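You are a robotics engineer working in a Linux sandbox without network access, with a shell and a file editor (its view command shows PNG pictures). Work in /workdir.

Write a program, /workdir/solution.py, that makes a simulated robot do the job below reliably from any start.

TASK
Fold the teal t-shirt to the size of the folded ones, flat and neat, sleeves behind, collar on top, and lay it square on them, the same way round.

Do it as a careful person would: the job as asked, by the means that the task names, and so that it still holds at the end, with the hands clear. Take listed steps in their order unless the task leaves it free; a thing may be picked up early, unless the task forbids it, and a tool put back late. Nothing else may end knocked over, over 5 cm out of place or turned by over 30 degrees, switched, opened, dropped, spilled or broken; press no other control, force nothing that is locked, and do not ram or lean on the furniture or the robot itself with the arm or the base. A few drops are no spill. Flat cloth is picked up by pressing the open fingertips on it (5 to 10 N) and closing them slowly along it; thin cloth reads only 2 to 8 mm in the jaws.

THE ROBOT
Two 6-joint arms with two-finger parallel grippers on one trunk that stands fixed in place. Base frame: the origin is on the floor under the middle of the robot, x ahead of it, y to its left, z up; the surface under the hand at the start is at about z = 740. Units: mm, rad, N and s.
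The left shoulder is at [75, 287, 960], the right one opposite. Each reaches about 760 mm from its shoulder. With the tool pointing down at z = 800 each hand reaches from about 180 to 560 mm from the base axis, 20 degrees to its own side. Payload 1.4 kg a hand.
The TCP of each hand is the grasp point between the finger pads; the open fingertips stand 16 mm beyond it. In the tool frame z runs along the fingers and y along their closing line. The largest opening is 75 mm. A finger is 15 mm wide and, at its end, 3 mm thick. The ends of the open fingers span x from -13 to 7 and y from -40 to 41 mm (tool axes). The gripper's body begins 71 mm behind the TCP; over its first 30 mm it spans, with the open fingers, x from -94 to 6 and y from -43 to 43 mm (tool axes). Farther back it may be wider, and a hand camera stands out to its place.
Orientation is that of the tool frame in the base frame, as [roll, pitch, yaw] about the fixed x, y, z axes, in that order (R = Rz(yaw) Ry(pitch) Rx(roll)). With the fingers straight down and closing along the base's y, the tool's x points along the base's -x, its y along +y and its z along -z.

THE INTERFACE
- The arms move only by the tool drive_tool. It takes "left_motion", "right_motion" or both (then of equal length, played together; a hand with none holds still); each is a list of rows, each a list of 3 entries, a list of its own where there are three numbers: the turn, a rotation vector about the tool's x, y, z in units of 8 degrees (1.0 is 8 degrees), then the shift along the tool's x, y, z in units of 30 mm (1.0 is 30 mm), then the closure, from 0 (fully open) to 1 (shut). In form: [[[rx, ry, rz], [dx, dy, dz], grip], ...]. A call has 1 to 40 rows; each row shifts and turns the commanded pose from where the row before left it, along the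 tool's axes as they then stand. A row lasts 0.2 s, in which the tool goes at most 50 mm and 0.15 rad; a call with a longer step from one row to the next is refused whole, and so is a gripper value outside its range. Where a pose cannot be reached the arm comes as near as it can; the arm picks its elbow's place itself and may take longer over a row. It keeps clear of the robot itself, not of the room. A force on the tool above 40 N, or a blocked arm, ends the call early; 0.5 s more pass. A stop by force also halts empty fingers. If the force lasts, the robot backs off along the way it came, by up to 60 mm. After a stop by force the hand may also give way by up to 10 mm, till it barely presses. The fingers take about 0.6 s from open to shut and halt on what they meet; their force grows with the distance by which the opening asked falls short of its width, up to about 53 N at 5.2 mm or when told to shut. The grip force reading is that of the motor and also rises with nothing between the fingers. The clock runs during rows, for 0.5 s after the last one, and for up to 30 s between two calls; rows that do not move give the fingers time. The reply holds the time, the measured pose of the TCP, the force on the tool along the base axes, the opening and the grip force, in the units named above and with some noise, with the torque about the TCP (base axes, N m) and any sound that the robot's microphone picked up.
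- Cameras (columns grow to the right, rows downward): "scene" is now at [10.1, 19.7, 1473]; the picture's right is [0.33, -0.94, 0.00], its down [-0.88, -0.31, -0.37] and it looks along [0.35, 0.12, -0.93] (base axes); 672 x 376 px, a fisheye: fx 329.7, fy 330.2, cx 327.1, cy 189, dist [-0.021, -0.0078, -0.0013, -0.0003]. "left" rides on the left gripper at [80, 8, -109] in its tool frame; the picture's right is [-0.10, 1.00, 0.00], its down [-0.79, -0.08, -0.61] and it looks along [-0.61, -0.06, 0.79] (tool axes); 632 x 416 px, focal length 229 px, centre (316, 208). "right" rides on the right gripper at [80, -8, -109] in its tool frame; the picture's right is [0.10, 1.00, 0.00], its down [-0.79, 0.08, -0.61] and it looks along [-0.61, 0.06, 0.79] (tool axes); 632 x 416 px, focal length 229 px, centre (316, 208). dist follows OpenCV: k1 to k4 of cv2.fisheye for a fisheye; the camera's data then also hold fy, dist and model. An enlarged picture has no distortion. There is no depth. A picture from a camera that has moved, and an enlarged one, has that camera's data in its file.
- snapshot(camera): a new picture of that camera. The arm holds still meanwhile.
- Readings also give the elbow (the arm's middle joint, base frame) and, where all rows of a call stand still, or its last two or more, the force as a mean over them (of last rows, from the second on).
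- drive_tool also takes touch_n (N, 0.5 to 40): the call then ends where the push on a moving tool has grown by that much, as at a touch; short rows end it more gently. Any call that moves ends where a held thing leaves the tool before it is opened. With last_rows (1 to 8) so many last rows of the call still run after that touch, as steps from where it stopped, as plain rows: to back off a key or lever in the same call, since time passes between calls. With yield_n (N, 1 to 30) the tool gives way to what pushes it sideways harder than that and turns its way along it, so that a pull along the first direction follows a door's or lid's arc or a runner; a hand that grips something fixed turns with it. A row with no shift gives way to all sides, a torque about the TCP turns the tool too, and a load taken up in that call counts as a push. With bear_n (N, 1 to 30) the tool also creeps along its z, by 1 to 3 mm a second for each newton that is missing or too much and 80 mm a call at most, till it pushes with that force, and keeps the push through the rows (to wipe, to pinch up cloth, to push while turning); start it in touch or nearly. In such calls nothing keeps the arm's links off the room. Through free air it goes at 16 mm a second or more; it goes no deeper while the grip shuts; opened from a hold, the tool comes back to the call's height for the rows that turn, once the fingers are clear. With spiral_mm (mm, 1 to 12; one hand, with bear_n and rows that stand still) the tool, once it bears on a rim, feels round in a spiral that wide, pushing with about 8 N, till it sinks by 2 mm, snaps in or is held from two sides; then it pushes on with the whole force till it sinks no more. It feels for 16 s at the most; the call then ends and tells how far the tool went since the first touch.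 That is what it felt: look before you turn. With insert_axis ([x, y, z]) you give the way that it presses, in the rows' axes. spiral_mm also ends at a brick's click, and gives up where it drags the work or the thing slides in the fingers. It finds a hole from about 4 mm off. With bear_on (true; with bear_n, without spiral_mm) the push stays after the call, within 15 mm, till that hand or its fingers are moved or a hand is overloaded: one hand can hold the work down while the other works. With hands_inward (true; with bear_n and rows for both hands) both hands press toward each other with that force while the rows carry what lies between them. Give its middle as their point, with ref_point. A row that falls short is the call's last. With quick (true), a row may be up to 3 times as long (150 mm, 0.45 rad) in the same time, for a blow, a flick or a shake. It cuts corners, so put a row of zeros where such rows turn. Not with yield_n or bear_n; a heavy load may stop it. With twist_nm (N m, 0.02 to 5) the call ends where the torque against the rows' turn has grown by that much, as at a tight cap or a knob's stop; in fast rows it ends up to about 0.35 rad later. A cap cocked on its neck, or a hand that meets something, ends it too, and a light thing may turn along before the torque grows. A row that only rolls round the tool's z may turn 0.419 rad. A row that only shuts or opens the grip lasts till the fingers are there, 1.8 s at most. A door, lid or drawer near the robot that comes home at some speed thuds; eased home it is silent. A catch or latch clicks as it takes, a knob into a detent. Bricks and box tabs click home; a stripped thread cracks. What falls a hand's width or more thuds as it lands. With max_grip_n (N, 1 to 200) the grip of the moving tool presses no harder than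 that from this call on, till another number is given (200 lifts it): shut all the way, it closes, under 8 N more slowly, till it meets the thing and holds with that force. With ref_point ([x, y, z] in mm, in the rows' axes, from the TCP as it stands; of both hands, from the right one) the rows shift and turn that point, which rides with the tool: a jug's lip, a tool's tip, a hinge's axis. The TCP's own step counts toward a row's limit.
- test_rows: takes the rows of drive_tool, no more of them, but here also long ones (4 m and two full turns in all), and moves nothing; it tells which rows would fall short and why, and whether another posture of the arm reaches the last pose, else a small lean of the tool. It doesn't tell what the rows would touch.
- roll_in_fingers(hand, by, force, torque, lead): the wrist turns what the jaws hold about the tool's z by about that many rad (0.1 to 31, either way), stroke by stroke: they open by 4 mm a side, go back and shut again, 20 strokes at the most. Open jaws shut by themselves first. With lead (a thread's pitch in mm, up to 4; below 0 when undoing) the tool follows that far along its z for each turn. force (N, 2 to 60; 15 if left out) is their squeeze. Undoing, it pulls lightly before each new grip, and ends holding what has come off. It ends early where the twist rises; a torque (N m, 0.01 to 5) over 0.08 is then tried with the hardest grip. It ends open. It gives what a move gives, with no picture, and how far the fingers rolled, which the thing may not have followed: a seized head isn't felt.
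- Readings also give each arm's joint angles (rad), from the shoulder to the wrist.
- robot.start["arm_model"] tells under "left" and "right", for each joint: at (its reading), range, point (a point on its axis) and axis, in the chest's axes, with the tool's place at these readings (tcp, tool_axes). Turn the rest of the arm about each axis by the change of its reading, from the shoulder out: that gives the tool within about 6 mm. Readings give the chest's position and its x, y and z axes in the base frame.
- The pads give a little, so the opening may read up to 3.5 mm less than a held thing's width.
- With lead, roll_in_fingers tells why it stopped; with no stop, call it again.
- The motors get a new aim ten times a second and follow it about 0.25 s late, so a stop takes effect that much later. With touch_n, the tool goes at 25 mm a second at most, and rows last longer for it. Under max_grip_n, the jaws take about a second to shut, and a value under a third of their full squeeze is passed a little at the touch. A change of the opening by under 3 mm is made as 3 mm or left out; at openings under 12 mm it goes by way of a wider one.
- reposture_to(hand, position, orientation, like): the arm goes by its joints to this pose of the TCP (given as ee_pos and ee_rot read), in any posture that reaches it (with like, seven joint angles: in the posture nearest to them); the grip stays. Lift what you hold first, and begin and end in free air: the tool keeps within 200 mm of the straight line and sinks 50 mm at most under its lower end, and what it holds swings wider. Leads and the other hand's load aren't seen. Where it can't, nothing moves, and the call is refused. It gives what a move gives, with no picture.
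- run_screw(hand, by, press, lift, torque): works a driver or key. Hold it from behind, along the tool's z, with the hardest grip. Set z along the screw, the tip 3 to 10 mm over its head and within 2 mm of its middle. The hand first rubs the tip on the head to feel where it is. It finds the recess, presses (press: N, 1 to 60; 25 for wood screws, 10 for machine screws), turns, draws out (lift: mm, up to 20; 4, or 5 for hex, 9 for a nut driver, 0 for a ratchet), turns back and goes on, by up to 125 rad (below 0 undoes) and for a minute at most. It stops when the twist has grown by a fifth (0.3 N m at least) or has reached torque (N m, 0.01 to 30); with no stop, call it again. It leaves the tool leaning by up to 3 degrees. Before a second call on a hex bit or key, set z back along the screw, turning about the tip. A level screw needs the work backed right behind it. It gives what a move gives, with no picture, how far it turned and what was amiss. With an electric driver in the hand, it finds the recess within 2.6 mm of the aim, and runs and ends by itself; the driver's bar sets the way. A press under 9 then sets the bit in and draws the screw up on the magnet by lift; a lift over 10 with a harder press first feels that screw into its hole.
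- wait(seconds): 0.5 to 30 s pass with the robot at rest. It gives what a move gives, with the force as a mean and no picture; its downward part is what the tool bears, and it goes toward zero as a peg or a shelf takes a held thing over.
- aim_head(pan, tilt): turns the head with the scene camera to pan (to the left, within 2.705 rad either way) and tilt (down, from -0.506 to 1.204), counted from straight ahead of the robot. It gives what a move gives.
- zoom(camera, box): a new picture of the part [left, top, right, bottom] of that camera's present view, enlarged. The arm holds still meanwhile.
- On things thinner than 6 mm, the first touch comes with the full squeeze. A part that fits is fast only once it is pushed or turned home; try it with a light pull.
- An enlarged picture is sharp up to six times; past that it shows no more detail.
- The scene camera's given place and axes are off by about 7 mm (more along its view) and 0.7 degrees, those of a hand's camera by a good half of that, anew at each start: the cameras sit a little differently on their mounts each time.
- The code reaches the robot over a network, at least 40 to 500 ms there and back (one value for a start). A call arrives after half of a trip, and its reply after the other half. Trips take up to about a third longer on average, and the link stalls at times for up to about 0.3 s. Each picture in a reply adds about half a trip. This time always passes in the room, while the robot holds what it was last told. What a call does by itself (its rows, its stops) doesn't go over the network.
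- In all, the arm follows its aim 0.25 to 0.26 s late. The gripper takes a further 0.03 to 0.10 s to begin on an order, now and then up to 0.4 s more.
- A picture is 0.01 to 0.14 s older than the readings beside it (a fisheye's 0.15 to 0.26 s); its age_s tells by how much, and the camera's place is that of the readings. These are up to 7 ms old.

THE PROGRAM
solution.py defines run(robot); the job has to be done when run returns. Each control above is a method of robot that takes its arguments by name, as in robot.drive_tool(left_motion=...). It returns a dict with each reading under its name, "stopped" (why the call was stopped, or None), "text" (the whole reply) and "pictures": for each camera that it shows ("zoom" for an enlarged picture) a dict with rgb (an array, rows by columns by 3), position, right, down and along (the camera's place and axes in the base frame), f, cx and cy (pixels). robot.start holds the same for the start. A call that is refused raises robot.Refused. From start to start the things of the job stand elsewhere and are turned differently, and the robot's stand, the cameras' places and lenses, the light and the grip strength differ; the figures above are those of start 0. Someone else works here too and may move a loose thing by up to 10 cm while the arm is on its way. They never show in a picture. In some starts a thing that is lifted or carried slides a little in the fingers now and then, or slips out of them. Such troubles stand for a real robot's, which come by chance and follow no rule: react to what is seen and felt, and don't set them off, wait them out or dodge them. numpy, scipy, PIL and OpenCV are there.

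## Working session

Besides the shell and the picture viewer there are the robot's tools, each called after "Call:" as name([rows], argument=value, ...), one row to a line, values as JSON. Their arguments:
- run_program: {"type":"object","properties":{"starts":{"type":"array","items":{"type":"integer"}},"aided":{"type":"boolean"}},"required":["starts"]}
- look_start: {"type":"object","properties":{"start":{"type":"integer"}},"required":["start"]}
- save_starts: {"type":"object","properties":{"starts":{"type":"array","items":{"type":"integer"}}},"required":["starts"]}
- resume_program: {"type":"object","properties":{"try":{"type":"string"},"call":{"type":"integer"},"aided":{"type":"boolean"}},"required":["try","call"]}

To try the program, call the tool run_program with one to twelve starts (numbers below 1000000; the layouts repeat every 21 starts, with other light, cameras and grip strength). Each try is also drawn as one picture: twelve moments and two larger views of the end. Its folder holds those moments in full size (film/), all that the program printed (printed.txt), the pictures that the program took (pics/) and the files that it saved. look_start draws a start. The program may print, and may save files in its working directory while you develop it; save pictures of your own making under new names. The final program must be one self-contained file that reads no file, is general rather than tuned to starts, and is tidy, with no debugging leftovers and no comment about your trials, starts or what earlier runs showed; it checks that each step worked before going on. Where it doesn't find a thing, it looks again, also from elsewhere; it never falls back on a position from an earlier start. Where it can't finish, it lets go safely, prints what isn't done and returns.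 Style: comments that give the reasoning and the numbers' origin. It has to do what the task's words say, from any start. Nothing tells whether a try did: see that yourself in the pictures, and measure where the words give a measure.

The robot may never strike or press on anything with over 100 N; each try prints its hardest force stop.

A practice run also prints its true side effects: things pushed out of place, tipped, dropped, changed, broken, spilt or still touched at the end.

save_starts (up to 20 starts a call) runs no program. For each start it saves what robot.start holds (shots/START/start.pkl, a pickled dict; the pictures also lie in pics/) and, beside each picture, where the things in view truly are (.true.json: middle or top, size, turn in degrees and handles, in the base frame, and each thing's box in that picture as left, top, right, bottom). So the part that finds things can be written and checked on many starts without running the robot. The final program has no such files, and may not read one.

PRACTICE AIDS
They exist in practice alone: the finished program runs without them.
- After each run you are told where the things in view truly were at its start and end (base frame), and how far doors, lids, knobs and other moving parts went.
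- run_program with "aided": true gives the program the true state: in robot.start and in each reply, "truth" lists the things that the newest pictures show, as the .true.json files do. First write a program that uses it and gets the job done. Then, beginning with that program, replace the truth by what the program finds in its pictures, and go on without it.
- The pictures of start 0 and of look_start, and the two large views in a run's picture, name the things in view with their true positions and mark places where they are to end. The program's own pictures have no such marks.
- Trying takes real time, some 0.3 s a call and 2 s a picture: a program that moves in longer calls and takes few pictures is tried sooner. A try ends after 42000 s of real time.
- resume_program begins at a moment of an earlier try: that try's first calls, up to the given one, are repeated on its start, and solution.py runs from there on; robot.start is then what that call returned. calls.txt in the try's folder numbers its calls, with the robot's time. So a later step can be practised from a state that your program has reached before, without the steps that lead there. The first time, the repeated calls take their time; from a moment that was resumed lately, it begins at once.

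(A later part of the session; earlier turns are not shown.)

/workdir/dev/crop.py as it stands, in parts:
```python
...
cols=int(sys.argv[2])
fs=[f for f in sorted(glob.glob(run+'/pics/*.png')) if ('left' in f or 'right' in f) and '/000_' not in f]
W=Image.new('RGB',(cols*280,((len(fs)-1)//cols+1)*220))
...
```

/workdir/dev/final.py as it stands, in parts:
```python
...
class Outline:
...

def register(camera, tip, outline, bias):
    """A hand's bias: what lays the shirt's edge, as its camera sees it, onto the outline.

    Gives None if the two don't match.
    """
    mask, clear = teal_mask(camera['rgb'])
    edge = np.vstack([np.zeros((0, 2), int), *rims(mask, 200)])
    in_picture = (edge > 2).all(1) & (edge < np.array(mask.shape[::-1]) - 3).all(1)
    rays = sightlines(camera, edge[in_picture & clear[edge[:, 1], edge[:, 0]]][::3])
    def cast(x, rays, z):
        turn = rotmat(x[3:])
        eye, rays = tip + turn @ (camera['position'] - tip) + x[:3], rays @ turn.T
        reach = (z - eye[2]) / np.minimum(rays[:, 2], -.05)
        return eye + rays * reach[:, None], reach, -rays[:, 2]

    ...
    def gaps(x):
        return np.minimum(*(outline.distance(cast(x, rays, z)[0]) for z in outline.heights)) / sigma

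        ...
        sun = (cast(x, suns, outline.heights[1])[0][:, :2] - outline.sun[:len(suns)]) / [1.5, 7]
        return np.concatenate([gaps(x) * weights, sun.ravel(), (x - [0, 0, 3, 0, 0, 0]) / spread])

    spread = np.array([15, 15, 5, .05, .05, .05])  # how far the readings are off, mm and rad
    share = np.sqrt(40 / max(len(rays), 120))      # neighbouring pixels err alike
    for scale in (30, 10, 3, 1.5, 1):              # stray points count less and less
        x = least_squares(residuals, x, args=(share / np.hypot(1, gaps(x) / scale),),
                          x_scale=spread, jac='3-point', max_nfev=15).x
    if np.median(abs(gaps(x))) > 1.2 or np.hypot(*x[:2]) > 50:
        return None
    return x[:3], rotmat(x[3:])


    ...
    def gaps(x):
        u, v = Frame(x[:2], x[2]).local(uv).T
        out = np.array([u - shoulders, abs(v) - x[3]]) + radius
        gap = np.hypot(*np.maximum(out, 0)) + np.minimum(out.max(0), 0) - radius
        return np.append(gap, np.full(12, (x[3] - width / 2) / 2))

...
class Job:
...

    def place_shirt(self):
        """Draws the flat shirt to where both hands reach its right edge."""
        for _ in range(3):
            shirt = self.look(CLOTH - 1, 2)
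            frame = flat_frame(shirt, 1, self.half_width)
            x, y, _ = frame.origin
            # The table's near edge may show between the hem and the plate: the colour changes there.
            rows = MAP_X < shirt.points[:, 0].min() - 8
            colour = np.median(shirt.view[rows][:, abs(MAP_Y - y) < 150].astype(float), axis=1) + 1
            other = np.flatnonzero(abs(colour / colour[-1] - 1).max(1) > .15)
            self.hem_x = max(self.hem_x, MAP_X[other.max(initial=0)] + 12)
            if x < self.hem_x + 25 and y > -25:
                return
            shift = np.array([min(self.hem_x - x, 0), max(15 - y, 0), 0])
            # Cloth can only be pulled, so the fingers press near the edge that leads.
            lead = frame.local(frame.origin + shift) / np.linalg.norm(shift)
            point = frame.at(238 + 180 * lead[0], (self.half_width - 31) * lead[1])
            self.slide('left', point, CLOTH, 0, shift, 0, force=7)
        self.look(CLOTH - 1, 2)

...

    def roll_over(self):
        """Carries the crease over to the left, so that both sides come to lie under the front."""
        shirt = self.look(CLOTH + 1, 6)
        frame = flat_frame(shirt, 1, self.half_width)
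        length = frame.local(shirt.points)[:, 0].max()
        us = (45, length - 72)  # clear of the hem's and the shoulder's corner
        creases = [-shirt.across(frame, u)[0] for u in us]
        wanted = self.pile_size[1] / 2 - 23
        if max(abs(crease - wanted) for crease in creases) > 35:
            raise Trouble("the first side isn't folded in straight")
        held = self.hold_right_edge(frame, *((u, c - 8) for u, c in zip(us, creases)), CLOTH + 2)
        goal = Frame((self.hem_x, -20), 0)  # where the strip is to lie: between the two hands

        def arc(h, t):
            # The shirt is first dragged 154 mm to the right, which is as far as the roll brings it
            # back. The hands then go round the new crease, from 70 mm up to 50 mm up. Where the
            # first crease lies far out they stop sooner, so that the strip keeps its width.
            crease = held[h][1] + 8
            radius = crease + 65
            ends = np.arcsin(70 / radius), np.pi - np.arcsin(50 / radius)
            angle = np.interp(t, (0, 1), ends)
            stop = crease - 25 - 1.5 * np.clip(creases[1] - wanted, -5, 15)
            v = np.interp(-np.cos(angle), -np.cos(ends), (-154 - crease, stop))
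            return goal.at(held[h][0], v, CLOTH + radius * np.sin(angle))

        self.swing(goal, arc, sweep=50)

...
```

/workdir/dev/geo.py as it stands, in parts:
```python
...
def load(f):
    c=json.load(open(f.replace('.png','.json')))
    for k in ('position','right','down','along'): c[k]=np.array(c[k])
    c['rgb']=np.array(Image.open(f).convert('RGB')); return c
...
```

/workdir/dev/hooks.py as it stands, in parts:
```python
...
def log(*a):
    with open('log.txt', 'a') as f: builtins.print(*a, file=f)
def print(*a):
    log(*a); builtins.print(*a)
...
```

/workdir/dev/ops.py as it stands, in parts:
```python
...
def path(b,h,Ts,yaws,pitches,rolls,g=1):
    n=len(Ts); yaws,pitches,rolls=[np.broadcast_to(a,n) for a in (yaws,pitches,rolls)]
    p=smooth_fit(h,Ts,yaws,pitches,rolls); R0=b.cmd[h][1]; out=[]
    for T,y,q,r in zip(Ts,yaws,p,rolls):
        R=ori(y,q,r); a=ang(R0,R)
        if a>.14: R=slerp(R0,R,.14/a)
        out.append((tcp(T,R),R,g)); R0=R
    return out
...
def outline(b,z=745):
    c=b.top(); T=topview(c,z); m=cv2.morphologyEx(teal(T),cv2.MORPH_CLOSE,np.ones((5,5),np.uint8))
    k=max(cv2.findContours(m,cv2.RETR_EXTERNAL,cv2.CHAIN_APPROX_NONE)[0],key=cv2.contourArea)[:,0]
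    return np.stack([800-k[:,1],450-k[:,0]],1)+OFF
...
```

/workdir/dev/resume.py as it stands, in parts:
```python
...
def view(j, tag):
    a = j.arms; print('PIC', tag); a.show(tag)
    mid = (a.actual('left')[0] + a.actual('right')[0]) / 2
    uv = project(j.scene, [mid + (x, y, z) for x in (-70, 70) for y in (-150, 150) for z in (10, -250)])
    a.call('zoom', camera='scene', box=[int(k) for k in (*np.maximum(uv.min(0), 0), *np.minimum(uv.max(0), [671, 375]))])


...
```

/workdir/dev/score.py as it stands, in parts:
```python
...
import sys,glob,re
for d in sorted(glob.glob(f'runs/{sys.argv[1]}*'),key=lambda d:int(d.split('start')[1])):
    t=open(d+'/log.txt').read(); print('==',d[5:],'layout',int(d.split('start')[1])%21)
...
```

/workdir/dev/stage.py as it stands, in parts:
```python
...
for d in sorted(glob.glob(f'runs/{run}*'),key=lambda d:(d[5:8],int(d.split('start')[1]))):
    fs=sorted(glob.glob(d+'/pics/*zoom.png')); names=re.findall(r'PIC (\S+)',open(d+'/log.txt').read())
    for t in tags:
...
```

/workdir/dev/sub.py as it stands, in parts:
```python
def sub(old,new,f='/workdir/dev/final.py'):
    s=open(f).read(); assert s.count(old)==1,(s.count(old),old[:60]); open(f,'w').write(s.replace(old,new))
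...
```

```bash
cd /workdir; ls runs/039_start703/pics | tr '\n' ' ' | head -c 1500; echo; for s in 703 713; do awk '/PIC see_strip/{n++} n>=2' runs/039_start$s/log.txt | cut -c1-200 | head -40; done; cat dev/sheet.py
```

```text
000_left.json 000_left.png 000_right.json 000_right.png 000_scene.json 000_scene.png 004_scene.json 004_scene.png 005_zoom.json 005_zoom.png 006_zoom.json 006_zoom.png 015_zoom.json 015_zoom.png 018_left.json 018_left.png 027_right.json 027_right.png 044_zoom.json 044_zoom.png 046_left.json 046_left.png 057_right.json 057_right.png 074_scene.json 074_scene.png 075_zoom.json 075_zoom.png 083_scene.json 083_scene.png 084_scene.json 084_scene.png 085_zoom.json 085_zoom.png 087_left.json 087_left.png 088_right.json 088_right.png 098_left.json 098_left.png 108_zoom.json 108_zoom.png 115_zoom.json 115_zoom.png 121_zoom.json 121_zoom.png 123_zoom.json 123_zoom.png 129_zoom.json 129_zoom.png 130_zoom.json 130_zoom.png 139_zoom.json 139_zoom.png 
PIC see_strip
  strip [700.2 -37.9   0. ] -0.3 v [-94.  85.] [-89.  94.] [-88.  95.] [-86.  84.] [-83.  82.] sun [[-120.1   -3.4]]
[68 t=166] travel | l 468,28,800 a-90,34,1 e4,-2,-2 F-2,1,1 w67.8 | r 467,-92,799 a-91,-16,-0 e3,4,-3 F1,-0,1 w67.8
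   reg [-1.7  1.1  9.1] [ 1.2 -3.5  1.3]
   reg [1.3 6.6 7.2] [ 2.3 -0.5  1.5]
[71 t=168] pinch | l 466,34,757 a-90,33,0 e1,-1,-4 F-4,2,1 w67.8 | r 468,-90,760 a-91,-17,0 e4,8,-1 F-0,0,0 w67.8
[72 t=169] settle | r 467,-96,757 a-91,-15,0 e7,10,-4 F2,1,-1 w67.8
[73 t=170] settle | r 465,-98,756 a-91,-15,-0 e8,10,-5 F0,0,-2 w67.8
[74 t=172] pinch* | l 469,18,750 a-90,35,1 e0,0,0 F-3,4,9 w67.8 | r 464,-94,748 a-90,-15,0 e0,0,0 F-2,-3,10 w67.8
[75 t=178] pinch* | l 473,3,749 a-91,38,2 e0,0,0 F-3,3,13 w3.4 | r 467,-84,748 a-90,-18,0 e0,0,0 F-4,-2,12 w6.7
[75 t=178] PINCH | l 473,3,747 a-91,38,2 e0,0,0 F-3,3,13 w3.4
[75 t=178] PINCH | r 467,-84,747 a-90,-18,0 e0,0,0 F-4,-2,12 w6.7
[76 t=180] pinch | l 470,11,761 a-91,35,1 e-3,8,-16 F1,0,-1 w67.8
[77 t=181] travel | l 462,30,787 a-89,31,-1 e-3,5,-15 F2,-1,-2 w67.8
   reg [18.6 31.9 16.4] [ 0.2 -0.3 -0.3]
[79 t=183] pinch | l 457,38,756 a-90,32,-2 e-8,8,-5 F1,2,15 w67.8
[80 t=184] settle | l 461,29,757 a-90,34,-1 e-11,7,-4 F-3,3,14 w68.0
[81 t=185] settle | l 463,27,757 a-90,34,-1 e-13,5,-4 F-4,3,13 w68.0
[82 t=187] pinch* | l 463,26,757 a-90,35,-1 e0,0,0 F-4,2,12 w68.0
[83 t=201] pinch* | l 478,15,755 a-91,36,3 e0,0,0 F-4,3,14 w4.2
[83 t=201] PINCH | l 478,15,747 a-91,36,3 e0,0,0 F-4,3,14 w4.2
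[84 t=203] lay | l 466,38,780 a-90,32,3 e-7,9,-16 F4,-2,-1 w4.2 | r 469,-105,783 a-91,-13,5 e-3,-6,-14 F3,1,-1 w6.4
[85 t=205] lay | l 470,39,908 a-90,48,15 e-6,5,-21 F2,-2,-0 w4.2 | r 470,-107,911 a-90,-29,16 e-3,-2,-16 F2,0,-1 w6.4
[86 t=207] lay | l 474,29,1033 a-92,50,27 e-2,-7,-17 F3,0,-1 w4.2 | r 473,-98,1032 a-89,-31,29 e-1,9,-13 F2,-0,-1 w6.4
PIC on_hold
[88 t=210] lay | l 517,-31,1028 a-91,50,28 e-2,-6,-18 F-3,3,-2 w4.2 | r 520,-174,1033 a-88,-30,30 e-0,6,-9 F-4,1,-2 w6.4
[89 t=212] lay | l 562,-98,1024 a-90,50,29 e-1,-5,-22 F-5,3,-2 w4.2 | r 565,-239,1035 a-87,-30,29 e-2,6,-3 F-5,1,-3 w6.4
[90 t=215] lay | l 605,-164,1019 a-92,49,49 e-3,-3,-33 F-5,4,-1 w4.2 | r 609,-307,1030 a-87,-29,38 e-6,6,-1 F-4,2,-2 w6.4
[91 t=216] settle | l 608,-164,1025 a-87,55,52 e-3,-3,-37 F-5,3,-1 w3.9 | r 614,-308,1025 a-88,-34,40 e-7,7,-6 F4,-2,0 w6.4
[92 t=217] settle | r 616,-310,1030 a-88,-34,41 e-6,7,-5 F-1,0,-2 w6.4
PIC on_hold
[94 t=220] lay | l 587,-161,949 a-89,49,34 e1,2,-28 F-2,1,-0 w3.9 | r 587,-310,947 a-86,-32,28 e-7,4,-1 F6,-1,-1 w6.4
[95 t=222] lay | l 525,-164,897 a-89,49,23 e-0,4,-32 F2,-2,-0 w3.9 | r 530,-311,904 a-87,-33,22 e-7,5,2 F4,-1,-1 w6.4
[96 t=223] lay | l 458,-164,861 a-88,49,15 e-1,8,-32 F4,-4,-1 w3.9 | r 466,-319,862 a-87,-32,14 e-4,0,3 F3,-0,0 w6.4
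[97 t=225] lay | l 379,-169,824 a-88,49,9 e-6,9,-30 F3,-3,-2 w3.9 | r 388,-322,824 a-88,-32,9 e-5,-2,5 F2,-1,-1 w6.4
PIC align
  HELD [  8.9 -13.8] -8.1
[99 t=227] align | l 366,-169,827 a-85,50,10 e-3,8,-28 F4,-4,-1 w3.9 | r 385,-322,825 a-84,-32,10 e-3,-4,6 F-1,1,-0 w6.4
PIC align
  HELD [10.9 -8.9] -1.4
PIC see_strip
  strip [635.  -43.4   0. ] -0.1 v [-86.  83.] [-87.  88.] [-88.  93.] [-86.  86.] [-85.  79.] sun [[-127.2   -9.8]]
[75 t=154] travel | l 405,23,797 a-90,34,1 e2,-0,-5 F0,-1,2 w68.2 | r 403,-100,803 a-90,-15,-0 e1,2,1 F1,1,1 w67.8
   reg [-12.4  -0.6   4.7] [-0.3 -1.   1.1]
   reg [-8.8 -2.2  0.6] [ 0.4  2.  -2.5]
[78 t=156] pinch | l 403,26,755 a-89,34,0 e1,-1,-6 F0,-0,2 w68.2 | r 408,-100,763 a-91,-16,-0 e6,4,2 F-2,0,0 w67.8
[79 t=157] settle | r 404,-103,760 a-90,-15,0 e7,5,-1 F3,1,-1 w67.8
[80 t=158] settle | l 406,25,756 a-90,34,1 e5,-4,-5 F-4,1,2 w68.2
[81 t=160] pinch* | l 404,13,746 a-91,36,0 e0,0,0 F-2,4,9 w68.0 | r 404,-95,746 a-89,-17,0 e0,0,0 F-1,-3,12 w67.8
[82 t=169] pinch* | l 407,-0,745 a-91,38,1 e0,0,0 F0,2,11 w4.0 | r 409,-86,747 a-89,-19,2 e0,0,0 F1,-1,12 w6.2
[82 t=169] PINCH | l 407,-0,747 a-91,38,1 e0,0,0 F0,2,11 w4.0
[82 t=169] PINCH | r 409,-86,747 a-89,-19,2 e0,0,0 F1,-1,12 w6.2
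[83 t=171] pinch | l 404,8,763 a-91,35,0 e-4,9,-14 F-0,-0,-2 w68.2
[84 t=172] travel | l 399,23,788 a-90,31,-1 e-3,5,-14 F1,0,-1 w68.2
   reg [-6.  14.4 10.4] [0.1 0.6 1.1]
[86 t=173] pinch | l 394,35,752 a-90,30,-2 e-9,13,-9 F0,1,5 w68.2
[87 t=174] settle | l 402,21,753 a-90,34,0 e-9,12,-8 F-1,2,6 w68.2
[88 t=176] pinch* | l 405,14,752 a-90,36,0 e0,0,0 F-3,4,12 w68.2
[89 t=194] pinch* | l 411,-1,750 a-90,38,2 e0,0,0 F-4,3,13 w4.2
[89 t=194] PINCH | l 411,-1,747 a-90,38,2 e0,0,0 F-4,3,13 w4.2
[90 t=195] lay | l 407,22,782 a-89,32,4 e-3,8,-14 F2,-2,-1 w4.2 | r 403,-106,783 a-91,-13,4 e-6,-6,-13 F2,1,-1 w6.2
[91 t=197] lay | l 406,24,907 a-90,48,15 e-5,4,-18 F2,-2,0 w4.2 | r 408,-110,908 a-90,-30,15 e-5,-2,-16 F0,1,-2 w6.2
[92 t=199] lay | l 409,14,1030 a-91,50,28 e-4,-8,-13 F1,1,-2 w4.0 | r 411,-102,1031 a-89,-31,29 e-1,8,-11 F0,0,-1 w6.2
PIC on_hold
[94 t=202] lay | l 429,-45,1019 a-93,49,28 e-5,-3,-20 F-2,3,-1 w4.0 | r 429,-179,1030 a-90,-30,29 e-1,6,-6 F-2,1,-2 w6.2
[95 t=203] lay | l 456,-121,1026 a-94,50,30 e-2,-5,-19 F-3,3,-2 w4.0 | r 446,-249,1028 a-92,-30,29 e-3,5,-4 F-4,2,-2 w6.2
[96 t=205] lay | l 479,-190,1024 a-95,51,30 e0,-6,-21 F-5,3,-2 w4.0 | r 467,-320,1030 a-93,-30,29 e-3,4,0 F-3,2,-1 w6.2
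[97 t=207] lay | l 495,-256,1011 a-98,49,47 e-4,-1,-36 F0,-0,2 w4.0 | r 485,-389,1031 a-93,-30,29 e-6,4,6 F-3,2,-2 w6.2
[98 t=208] settle | l 503,-259,1016 a-95,54,52 e-1,-2,-46 F1,-2,-1 w4.0 | r 488,-392,1025 a-94,-34,30 e-6,4,5 F-1,3,-1 w5.9
[99 t=209] settle | l 502,-259,1028 a-94,56,52 e1,-4,-43 F2,-3,-0 w4.0
PIC on_hold
[101 t=212] lay | l 481,-254,960 a-96,50,34 e5,-1,-23 F0,1,2 w4.0 | r 461,-388,940 a-94,-32,28 e-8,4,6 F3,-3,-0 w6.2
[102 t=214] lay | l 418,-245,885 a-97,49,23 e2,6,-36 F2,-2,-2 w4.0 | r 405,-386,900 a-94,-32,22 e-7,1,9 F2,-1,-0 w6.2
[103 t=215] lay | l 354,-241,861 a-96,49,15 e3,8,-35 F1,-0,-2 w4.0 | r 339,-383,861 a-95,-32,15 e-6,-3,10 F2,-1,-1 w5.9
[104 t=217] lay | l 274,-234,824 a-96,49,9 e-1,9,-34 F2,-2,-2 w4.0 | r 263,-375,823 a-95,-32,10 e-5,-3,10 F1,-2,-1 w5.9
PIC align
  HELD [-0.5 19.8] 2.0
[106 t=219] align | l 268,-252,831 a-95,50,10 e2,5,-27 F-2,5,1 w4.0 | r 257,-392,822 a-95,-31,11 e-3,-5,10 F-1,3,1 w5.9
[107 t=220] settle | l 267,-250,826 a-95,49,10 e2,3,-25 F-2,4,1 w4.0 | r 255,-389,822 a-95,-32,10 e-3,-6,9 F-0,1,0 w5.9
PIC align
import sys,glob,os
from PIL import Image, ImageDraw
# usage: sheet.py w cols glob...
w,cols=int(sys.argv[1]),int(sys.argv[2])
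files=[f for g in sys.argv[3:] for f in sorted(glob.glob('runs/'+g+'.png')) if '/000_' not in f]
ims=[Image.open(f).convert('RGB') for f in files]
ims=[i.resize((w,int(i.height*w/i.width)),Image.LANCZOS) for i in ims]
rows=[ims[i:i+cols] for i in range(0,len(ims),cols)]
W=Image.new('RGB',(w*min(cols,len(ims)),sum(max(i.height for i in r) for r in rows))); y=0;k=0
D=ImageDraw.Draw(W)
for r in rows:
    for j,i in enumerate(r):
        W.paste(i,(j*w,y)); D.text((j*w+3,y+3),'/'.join(files[k].split('/')[1::2])[:-4],fill=(255,255,0)); k+=1
    y+=max(i.height for i in r)
W.save('pics/sheet.png'); print(len(files),W.size)
```

```bash
cd /workdir; ls runs/039_start713/pics | grep -E 'png' | tr '\n' ' '; python3 dev/sheet.py 630 3 '039_start703/pics/0[89]*left' '039_start703/pics/108_zoom' '039_start713/pics/09*left' '039_start713/pics/10*left' '039_start713/pics/11[0-9]_zoom' '039_start676/pics/09*left' '039_start707/pics/09[89]*left' '039_start676/pics/10*zoom'
```

```text
000_left.png 000_right.png 000_scene.png 004_scene.png 005_zoom.png 006_zoom.png 015_zoom.png 018_left.png 027_right.png 044_zoom.png 046_left.png 057_right.png 073_scene.png 074_zoom.png 082_scene.png 090_scene.png 091_scene.png 092_zoom.png 094_left.png 095_right.png 105_left.png 114_zoom.png 122_zoom.png 128_zoom.png 131_zoom.png 138_zoom.png 139_zoom.png 149_zoom.png 9 (1890, 1890)
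```

View /workdir/pics/sheet.png

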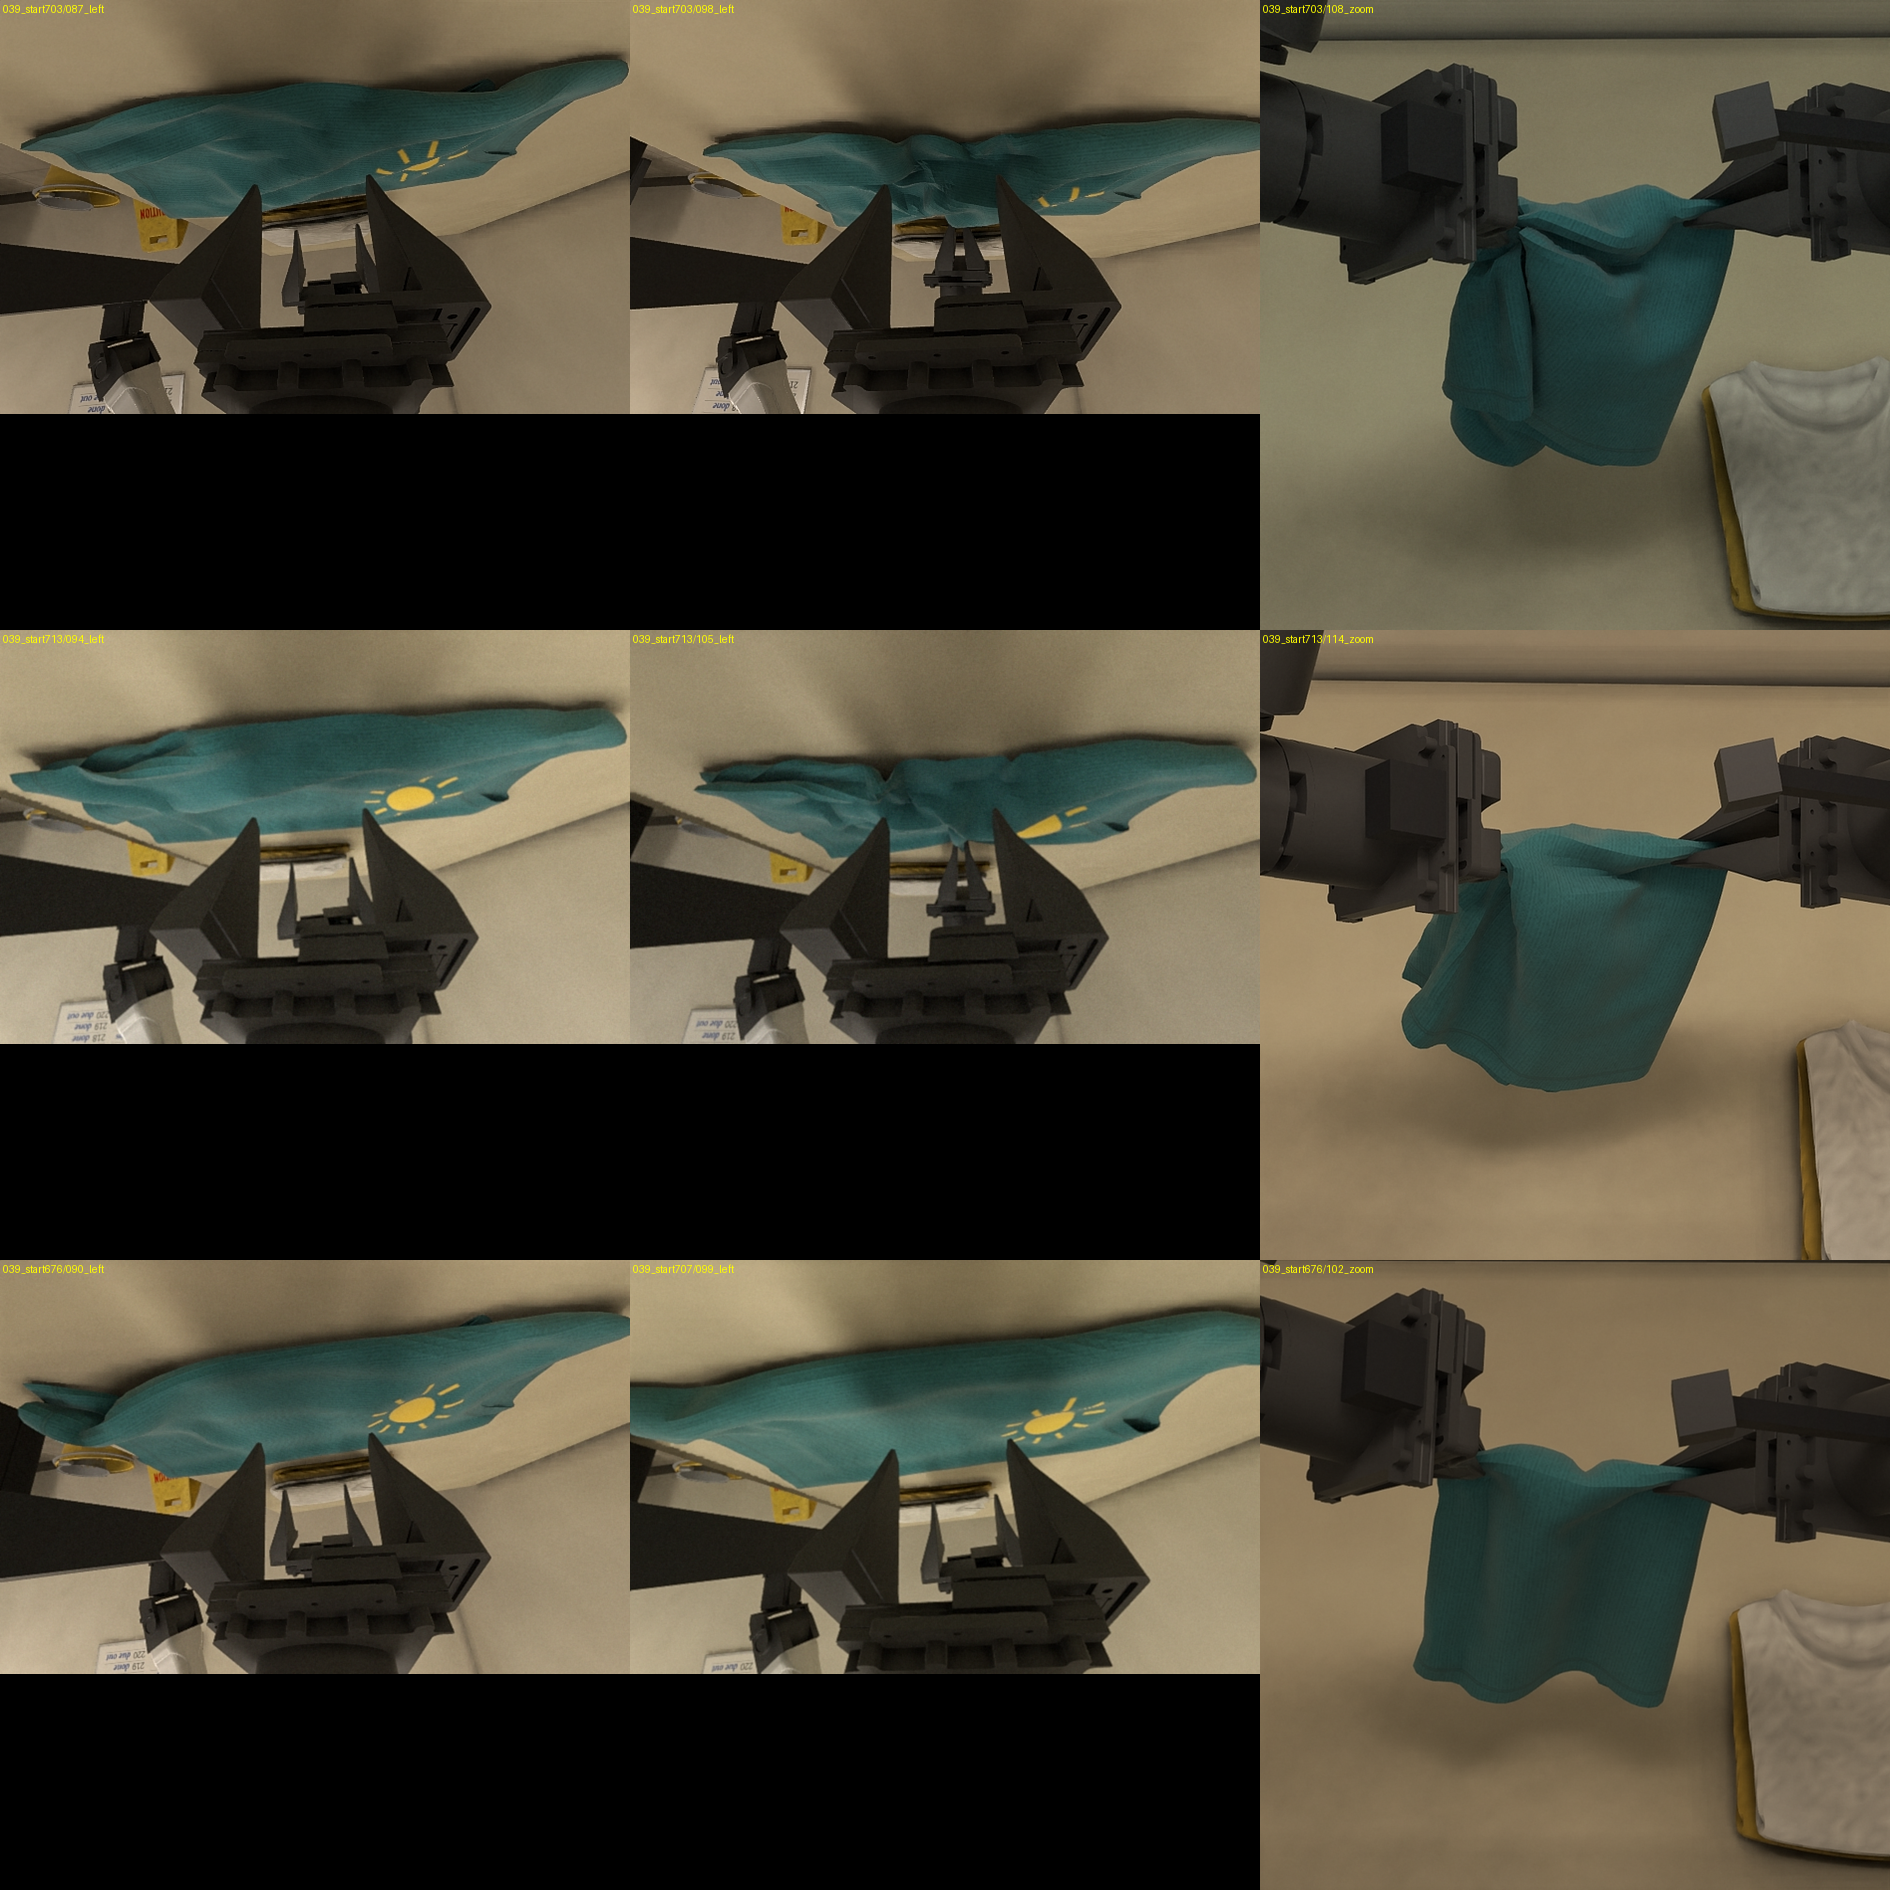

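```bash
cd /workdir; grep -h Folded runs/038*/log.txt runs/039*/log.txt | cut -c1-140; grep -l Folded runs/038*/log.txt runs/039*/log.txt | tr '\n' ' '; echo; grep -B3 -A3 'reg FAILED' runs/039_start674/log.txt runs/039_start707/log.txt | cut -c15-190; ls runs/039_start674/pics runs/039_start707/pics | grep png | tr '\n' ' '; ls runs/039_start685; cat dev/geo.py | head -30
```

```text
Folded to [239. 192.] mm on a pile of [229. 187.] mm; near, right, far and left edge stand out by [12.  1. -2.  4.] mm.
Folded to [235. 212.] mm on a pile of [228. 188.] mm; near, right, far and left edge stand out by [ 9.  7. -2. 17.] mm.
Folded to [240. 226.] mm on a pile of [231. 190.] mm; near, right, far and left edge stand out by [17.  8. -8. 28.] mm.
Folded to [226. 208.] mm on a pile of [228. 186.] mm; near, right, far and left edge stand out by [ 3. -1. -4. 23.] mm.
Folded to [231. 206.] mm on a pile of [229. 188.] mm; near, right, far and left edge stand out by [ 8. -3. -6. 22.] mm.
Folded to [237. 185.] mm on a pile of [226. 187.] mm; near, right, far and left edge stand out by [ 5. -3.  6.  1.] mm.
Folded to [245. 208.] mm on a pile of [232. 191.] mm; near, right, far and left edge stand out by [ 9. 12.  4.  5.] mm.
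Folded to [232. 209.] mm on a pile of [229. 188.] mm; near, right, far and left edge stand out by [ 6.  9. -3. 12.] mm.
Folded to [284. 222.] mm on a pile of [227. 186.] mm; near, right, far and left edge stand out by [52.  8.  5. 28.] mm.
Folded to [221. 206.] mm on a pile of [224. 182.] mm; near, right, far and left edge stand out by [ 11. -11. -14.  34.] mm.
Folded to [235. 240.] mm on a pile of [224. 183.] mm; near, right, far and left edge stand out by [ 21.   8. -10.  49.] mm.
runs/038_start681/log.txt runs/038_start691/log.txt runs/039_start672/log.txt runs/039_start674/log.txt runs/039_start676/log.txt runs/039_start685/log.txt runs/039_start687/log.txt runs/039_start701/log.txt runs/039_start703/log.txt runs/039_start707/log.txt runs/039_start713/log.txt 
674/log.txt-PIC see_strip
674/log.txt-  strip [628.5 -26.2   0. ] 0.4 v [-92.  94.] [-92.  92.] [-92.  91.] [-90.  91.] [-88.  89.] sun [[-137.     6.1]]
674/log.txt-[63 t=121] travel | l 395,36,797 a-89,34,1 e3,-1,-5 F-2,-1,2 w67.9 | r 394,-89,803 a-89,-15,0 e1,2,1 F-0,-1,2 w67.7
674/log.txt:   reg FAILED
674/log.txt-Beginning a step anew: the shirt isn't where it was seen.
674/log.txt-[65 t=122] let_go | l 395,35,797 a-89,34,1 e3,-1,-5 F-1,1,1 w30.0 | r 398,-88,803 a-89,-15,1 e5,3,1 F1,2,0 w29.8
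674/log.txt-[66 t=123] let_go | l 397,60,844 a-89,34,2 e5,-1,-8 F0,-1,-2 w30.0

707/log.txt-PIC see_strip
707/log.txt-  strip [642.  -29.9   0. ] 0.0 v [-94.  93.] [-92.  94.] [-92.  92.] [-88.  88.] [-84.  86.] sun [[-137.    -2.5]]
707/log.txt-[65 t=143] travel | l 410,32,801 a-89,35,1 e3,-2,-1 F-0,0,1 w68.0 | r 412,-92,802 a-89,-15,1 e5,1,0 F-0,0,1 w68.0
707/log.txt:   reg FAILED
707/log.txt-Beginning a step anew: the shirt isn't where it was seen.
707/log.txt-[67 t=144] let_go | l 410,32,800 a-89,35,1 e3,-2,-2 F-1,-0,0 w30.2 | r 417,-92,802 a-90,-15,2 e9,1,-0 F0,-0,2 w29.9
707/log.txt-[68 t=145] let_go | l 412,56,844 a-89,35,2 e4,-3,-8 F0,-1,-1 w30.2

707/log.txt-PIC see_strip
707/log.txt-  strip [641.1 -29.6   0. ] 0.1 v [-94.  94.] [-92.  94.] [-92.  92.] [-88.  88.] [-84.  87.] sun [[-136.    -2.6]]
707/log.txt-[73 t=157] travel | l 409,31,800 a-89,35,1 e2,-3,-2 F0,0,1 w68.0 | r 412,-95,798 a-89,-14,1 e5,-2,-4 F-0,0,1 w68.0
707/log.txt:   reg FAILED
707/log.txt-Beginning a step anew: the shirt isn't where it was seen.
707/log.txt-[75 t=159] let_go | l 409,31,800 a-89,35,1 e1,-3,-2 F-2,2,1 w30.2 | r 416,-94,798 a-90,-15,2 e8,-1,-4 F-0,-0,1 w29.9
707/log.txt-[76 t=160] let_go | l 412,55,846 a-89,35,1 e5,-4,-6 F-1,-1,-1 w30.2

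707/log.txt-PIC see_strip
707/log.txt-  strip [641.1 -29.6   0. ] 0.1 v [-94.  94.] [-92.  94.] [-92.  92.] [-88.  88.] [-84.  87.] sun [[-136.    -2.6]]
707/log.txt-[81 t=171] travel | l 410,31,800 a-89,35,1 e3,-3,-2 F0,0,1 w68.0 | r 412,-94,802 a-89,-14,1 e4,-1,-0 F0,1,0 w68.0
707/log.txt:   reg FAILED
707/log.txt-   reg [-5.8 -1.1  5.1] [ 2.3  1.7 -0.2]
707/log.txt-[84 t=173] pinch | l 408,36,758 a-89,34,0 e0,-2,-3 F0,1,2 w68.0 | r 413,-93,762 a-90,-16,1 e6,2,1 F-1,-0,2 w68.0
707/log.txt-[85 t=174] settle | r 409,-95,758 a-90,-15,0 e6,2,-3 F3,0,-2 w68.0
000_left.png 000_right.png 000_scene.png 003_scene.png 004_zoom.png 005_zoom.png 008_left.png 017_right.png 035_zoom.png 037_left.png 048_right.png 064_scene.png 065_zoom.png 074_scene.png 075_scene.png 076_zoom.png 078_left.png 085_scene.png 086_zoom.png 088_left.png 089_right.png 099_zoom.png 107_zoom.png 113_zoom.png 116_zoom.png 123_zoom.png 124_zoom.png 134_zoom.png 000_left.png 000_right.png 000_scene.png 003_scene.png 004_zoom.png 005_zoom.png 008_left.png 016_right.png 033_zoom.png 035_left.png 044_right.png 060_scene.png 061_zoom.png 069_scene.png 077_scene.png 078_scene.png 079_zoom.png 081_left.png 087_scene.png 088_zoom.png 090_left.png 096_scene.png 097_zoom.png 099_left.png 100_right.png 111_zoom.png 119_zoom.png 125_zoom.png 128_zoom.png 134_zoom.png 135_zoom.png 144_zoom.png 145_zoom.png 153_zoom.png calls.txt
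film
film.png
log.txt
pics
printed.txt
solution.py
import sys,json; sys.path.insert(0,'dev')
from lib import *
from PIL import Image
def load(f):
    c=json.load(open(f.replace('.png','.json')))
    for k in ('position','right','down','along'): c[k]=np.array(c[k])
    c['rgb']=np.array(Image.open(f).convert('RGB')); return c
if __name__=='__main__':
    c=load('runs/003_start0/pics/008_zoom.png')
    T=topview(c,742)
    m=((T[...,1].astype(int)-T[...,0])>15).astype(np.uint8)
    cs,_=cv2.findContours(m,cv2.RETR_EXTERNAL,cv2.CHAIN_APPROX_NONE); k=max(cs,key=cv2.contourArea)
    p=cv2.approxPolyDP(k,2.0,True)[:,0]
    xy=np.stack([800-p[:,1],450-p[:,0]],1).astype(float); print(xy.tolist())
    a=np.arctan2(11+12,624-190); U=np.array([np.cos(a),np.sin(a)]); V=np.array([-U[1],U[0]])
    print(np.stack([(xy-[190,-12])@U,(xy-[190,-12])@V],1).round().tolist())
```

```bash
cd /workdir; for s in 685 707; do awk '/PIC faults/{f=1} f' runs/039_start$s/log.txt | cut -c1-150; done; ls runs/039_start685/film; ls runs/*.png 2>/dev/null | tail -3
```

```text
PIC faults
Folded to [237. 185.] mm on a pile of [226. 187.] mm; near, right, far and left edge stand out by [ 5. -3.  6.  1.] mm.
PIC return_pile
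[96 t=195] travel | r 500,-260,826 a3,-1,-2 e-10,-6,-4 F-6,-0,-0 w60.1
[97 t=197] push_pile | r 499,-262,754 a3,-4,-2 e-11,-8,-4 F-5,0,1 w60.1
[98 t=198] settle | r 510,-258,753 a3,-2,-1 e-12,-11,-5 F-5,0,1 w60.1
[99 t=200] push_pile* | r 511,-257,745 a3,-2,-0 e0,0,0 F1,0,0 w60.1
[99 t=200] PINCH | r 511,-257,740 a3,-2,-0 e0,0,0 F1,0,0 w60.1
    ! stopped in row 11 (right hand): the force on the tool passed its limit at 40 N (the readings are from after the stop); the commanded pose is now
[100 t=202] push_pile* | r 466,-248,739 a3,-12,0 e0,0,0 F-2,-1,0 w60.1
[101 t=204] push_pile | r 509,-252,823 a1,1,1 e8,-1,-5 F2,0,-2 w60.1
[102 t=208] travel | r 270,-619,871 a-31,1,1 e0,1,-9 F1,-4,-1 w60.1
  pushed False [-82.1   7.8   0. ] -2.73161244392395 from [ 344.7 -238.8    0. ]
PIC return_pile
PIC return_pile
[105 t=212] travel | r 504,-263,829 a5,0,-0 e4,-1,-1 F-4,-0,-0 w60.1
[106 t=214] push_pile | r 505,-263,758 a4,-3,-0 e4,-1,0 F-4,0,1 w60.1
[107 t=214] settle | r 506,-262,757 a4,-3,-0 e10,-2,-1 F-6,-0,1 w60.1
[108 t=216] push_pile* | r 502,-262,749 a4,-4,-0 e0,0,0 F-0,-0,1 w60.1
[108 t=216] PINCH | r 502,-262,740 a4,-4,-0 e0,0,0 F-0,-0,1 w60.1
[109 t=220] push_pile* | r 370,-246,745 a1,-21,-0 e0,0,0 F5,-0,2 w60.1
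[110 t=222] push_pile | r 408,-248,829 a-0,-17,0 e3,2,-5 F1,1,-1 w60.1
[111 t=225] travel | r 261,-615,871 a-32,-1,1 e-9,5,-9 F3,-3,-0 w60.1
  pushed False [-71.8   9.2   0. ] -3.132277727127075 from [ 334.4 -240.2    0. ]
PIC return_pile
  returned True [ 271.9 -239.7    0. ] 4 home [ 262.6 -231.     0. ]
Done.
PIC faults
Folded to [221. 206.] mm on a pile of [224. 182.] mm; near, right, far and left edge stand out by [ 11. -11. -14.  34.] mm.
PIC return_pile
[114 t=232] travel | r 519,-299,832 a-6,3,-1 e-9,-7,2 F-4,-0,-1 w59.8
[115 t=233] push_pile | r 522,-300,762 a-6,0,-2 e-6,-8,4 F-2,-0,0 w59.8
[116 t=234] settle | r 532,-297,760 a-5,1,-1 e-2,-12,2 F-6,-0,1 w59.8
[117 t=236] push_pile* | r 528,-296,751 a-5,0,-0 e0,0,0 F-0,0,2 w59.8
[117 t=236] PINCH | r 528,-296,740 a-5,0,-0 e0,0,0 F-0,0,2 w59.8
[118 t=239] push_pile* | r 414,-307,740 a-8,-21,1 e0,0,0 F5,-0,-1 w59.8
[119 t=241] push_pile | r 451,-303,827 a-9,-12,1 e3,-0,-2 F3,1,0 w59.8
[120 t=244] travel | r 267,-617,877 a-31,-0,-0 e-3,3,-3 F3,-3,-0 w59.8
  pushed False [-60.1  -8.3   0. ] -3.9504452274121062 from [ 362.8 -315.6    0. ]
PIC return_pile
PIC return_pile
[123 t=249] travel | r 284,-162,831 a80,-10,0 e-4,-1,1 F0,1,0 w74.9
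[124 t=251] push_pile | r 286,-161,758 a80,-10,0 e-2,-0,0 F-0,0,1 w74.9
[125 t=253] push_pile* | r 288,-161,751 a80,-10,-0 e0,0,0 F-1,-0,2 w74.9
[125 t=253] PINCH | r 288,-161,740 a80,-10,-0 e0,0,0 F-1,-0,2 w74.9
[126 t=256] push_pile* | r 295,-268,739 a77,-10,0 e0,0,0 F2,2,-2 w74.9
[127 t=257] push_pile | r 297,-233,826 a79,-10,-1 e5,1,-3 F0,-0,-1 w74.9
[128 t=261] travel | r 277,-623,889 a-29,1,-1 e7,-3,9 F-3,2,-1 w74.9
  pushed True [  3.  -51.4   0. ] -3.3577318416267747 from [ 296.8 -307.9    0. ]
PIC return_pile
  returned True [ 295.9 -369.8    0. ] -8 home [ 299.9 -359.3    0. ]
Not done: the shirt isn't within 25 mm of the pile's edges.
00_0s.png
01_11s.png
02_37s.png
03_56s.png
04_87s.png
05_106s.png
06_117s.png
07_131s.png
08_144s.png
09_171s.png
10_203s.png
11_225s.png
```

```bash
cd /workdir; python3 -c "
from PIL import Image
a=[Image.open(f'runs/039_start{s}/film.png') for s in (685,707)]
print(a[0].size)
w,h=a[0].size
o=Image.new('RGB',(w,2*int(h*.42)))
for k,i in enumerate(a): o.paste(i.crop((0,h-int(h*.42),w,h)),(0,k*int(h*.42)))
o.save('pics/a.png')"
```

```text
(1280, 1000)
```

View /workdir/pics/a.png

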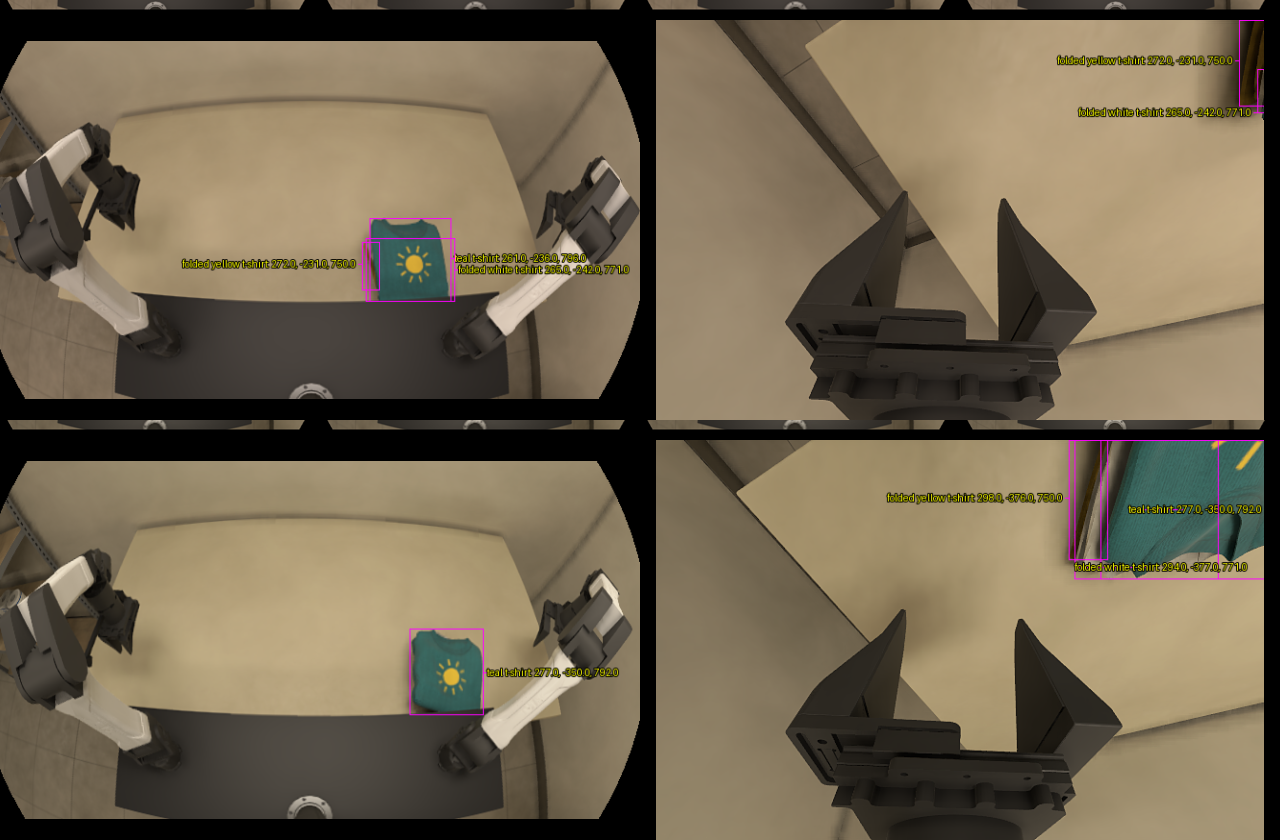

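```bash
cd /workdir; cat > dev/regtest.py <<'EOF'
import sys,glob,re,os; sys.path.insert(0,'dev')
import numpy as np, cv2
from geo import load
src=open('dev/final.py').read().replace("    if np.median(abs(gaps(x))) >","    global LAST; LAST=(x,gaps(x),cast(x,rays,outline.heights[0])[0],sigma)\n    if np.median(abs(gaps(x))) >")
F={}; exec(src,F)
np.set_printoptions(precision=1,suppress=True,linewidth=160)
H={'place_shirt':(743,2),'survey':(743,2),'roll_over':(745,6),'see_strip':(747,10)}
def tip(c,h):
    s=1 if h=='left' else -1
    M=np.array([[-.10*s,1,0],[-.79,-.08*s,-.61],[-.61,-.06*s,.79]]).T
    R=np.stack([c['right'],c['down'],c['along']],1)@np.linalg.inv(M)
    return c['position']+R@(np.array([0,0,16])-[80,8*s,-109])
ims=[]
for d in sorted(glob.glob(f'runs/{sys.argv[1]}*')):
    names=re.findall(r'PIC (\S+)',open(d+'/log.txt').read()); k=0; o=None; out=[]
    for f in sorted(glob.glob(d+'/pics/*.png'))[3:]:
        h=f[:-4].split('_')[-1]
        if h=='zoom':
            tag=names[k]; k+=1; z=f; o=None
        elif h in('left','right') and tag in H and (len(sys.argv)<3 or tag==sys.argv[2]):
            o=o or F['Outline'](load(z),*H[tag]); c=load(f); F['LAST']=None
            r=F['register'](c,tip(c,h),o,(np.zeros(3),np.eye(3)))
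            if F['LAST'] is None: out.append(f'{h[0]}:few'); continue
            x,g,P,sg=F['LAST']; out.append(f'{h[0]}{np.median(abs(g)):.2f}/{len(g)}'+('' if r else 'FAIL'))
            if np.median(abs(g))>.9:
                v=o.view.copy()
                for p in P:cv2.circle(v,(int(p[1]+750),int(p[0]-100)),1,(255,0,0),-1)
                v=np.ascontiguousarray(v[60:660,550:950][::-1,::-1]); cv2.putText(v,f[5:].replace('/pics',''),(3,14),0,.45,(0,0,255),1); ims.append(v); print(f,x[:3],np.degrees(x[3:]))
    print(d[5:],*out)
if ims: cv2.imwrite('pics/sheet.png',np.hstack(ims[:5])[...,::-1])
EOF
python3 dev/regtest.py 039
```

```text
039_start672 l0.17/169 l0.27/175 r0.17/172 l0.17/167 r0.18/158 l0.43/162 r0.22/171
runs/039_start674/pics/078_left.png [  1.7  50.4 -20.6] [-26.2   2.4   2.7]
039_start674 l0.15/149 r0.15/182 l0.12/159 r0.11/164 l2.12/240FAIL l0.27/119 r0.17/189
039_start676 l0.17/212 r0.15/182 l0.15/191 r0.15/147 l0.42/155 r0.15/177
039_start679 l0.20/274 r0.19/156 r0.38/179 l0.17/294 r0.14/150 l0.31/272 r0.16/230
039_start685 l0.16/139 r0.15/178 l0.12/152 r0.12/160 l0.37/234 r0.13/180
039_start687 l0.13/222 r0.20/185 l0.17/216 r0.21/156 l0.36/158 r0.13/178
039_start694 l0.18/150 r0.14/179 l0.16/147 r0.12/160 l0.48/210 r0.10/198
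039_start696 l0.17/230 r0.15/178 l0.12/173 r0.14/152 l0.82/265 r0.10/139
039_start701 l0.14/244 r0.21/188 l0.15/259 r0.20/158 l0.44/219 r0.17/235
039_start703 l0.14/268 r0.17/181 l0.11/273 r0.32/139 l0.36/227 r0.33/265 l0.54/141
runs/039_start707/pics/081_left.png [-6.1  6.3  0.7] [ 3.5 -3.  -2.3]
runs/039_start707/pics/090_left.png [-6.9  2.4  0.3] [ 3.3 -3.3 -3. ]
runs/039_start707/pics/099_left.png [-6.7  6.   0.8] [ 3.5 -3.  -2.2]
039_start707 l0.32/155 r0.14/174 l0.14/170 r0.11/159 l1.70/234FAIL l2.33/247FAIL l1.65/233FAIL r0.15/235
runs/039_start713/pics/105_left.png [-6.5 13.7  9.9] [0.2 0.4 1.3]
039_start713 l0.13/257 r0.16/181 l0.12/268 r0.13/151 l0.36/200 r0.12/201 l1.04/277
```

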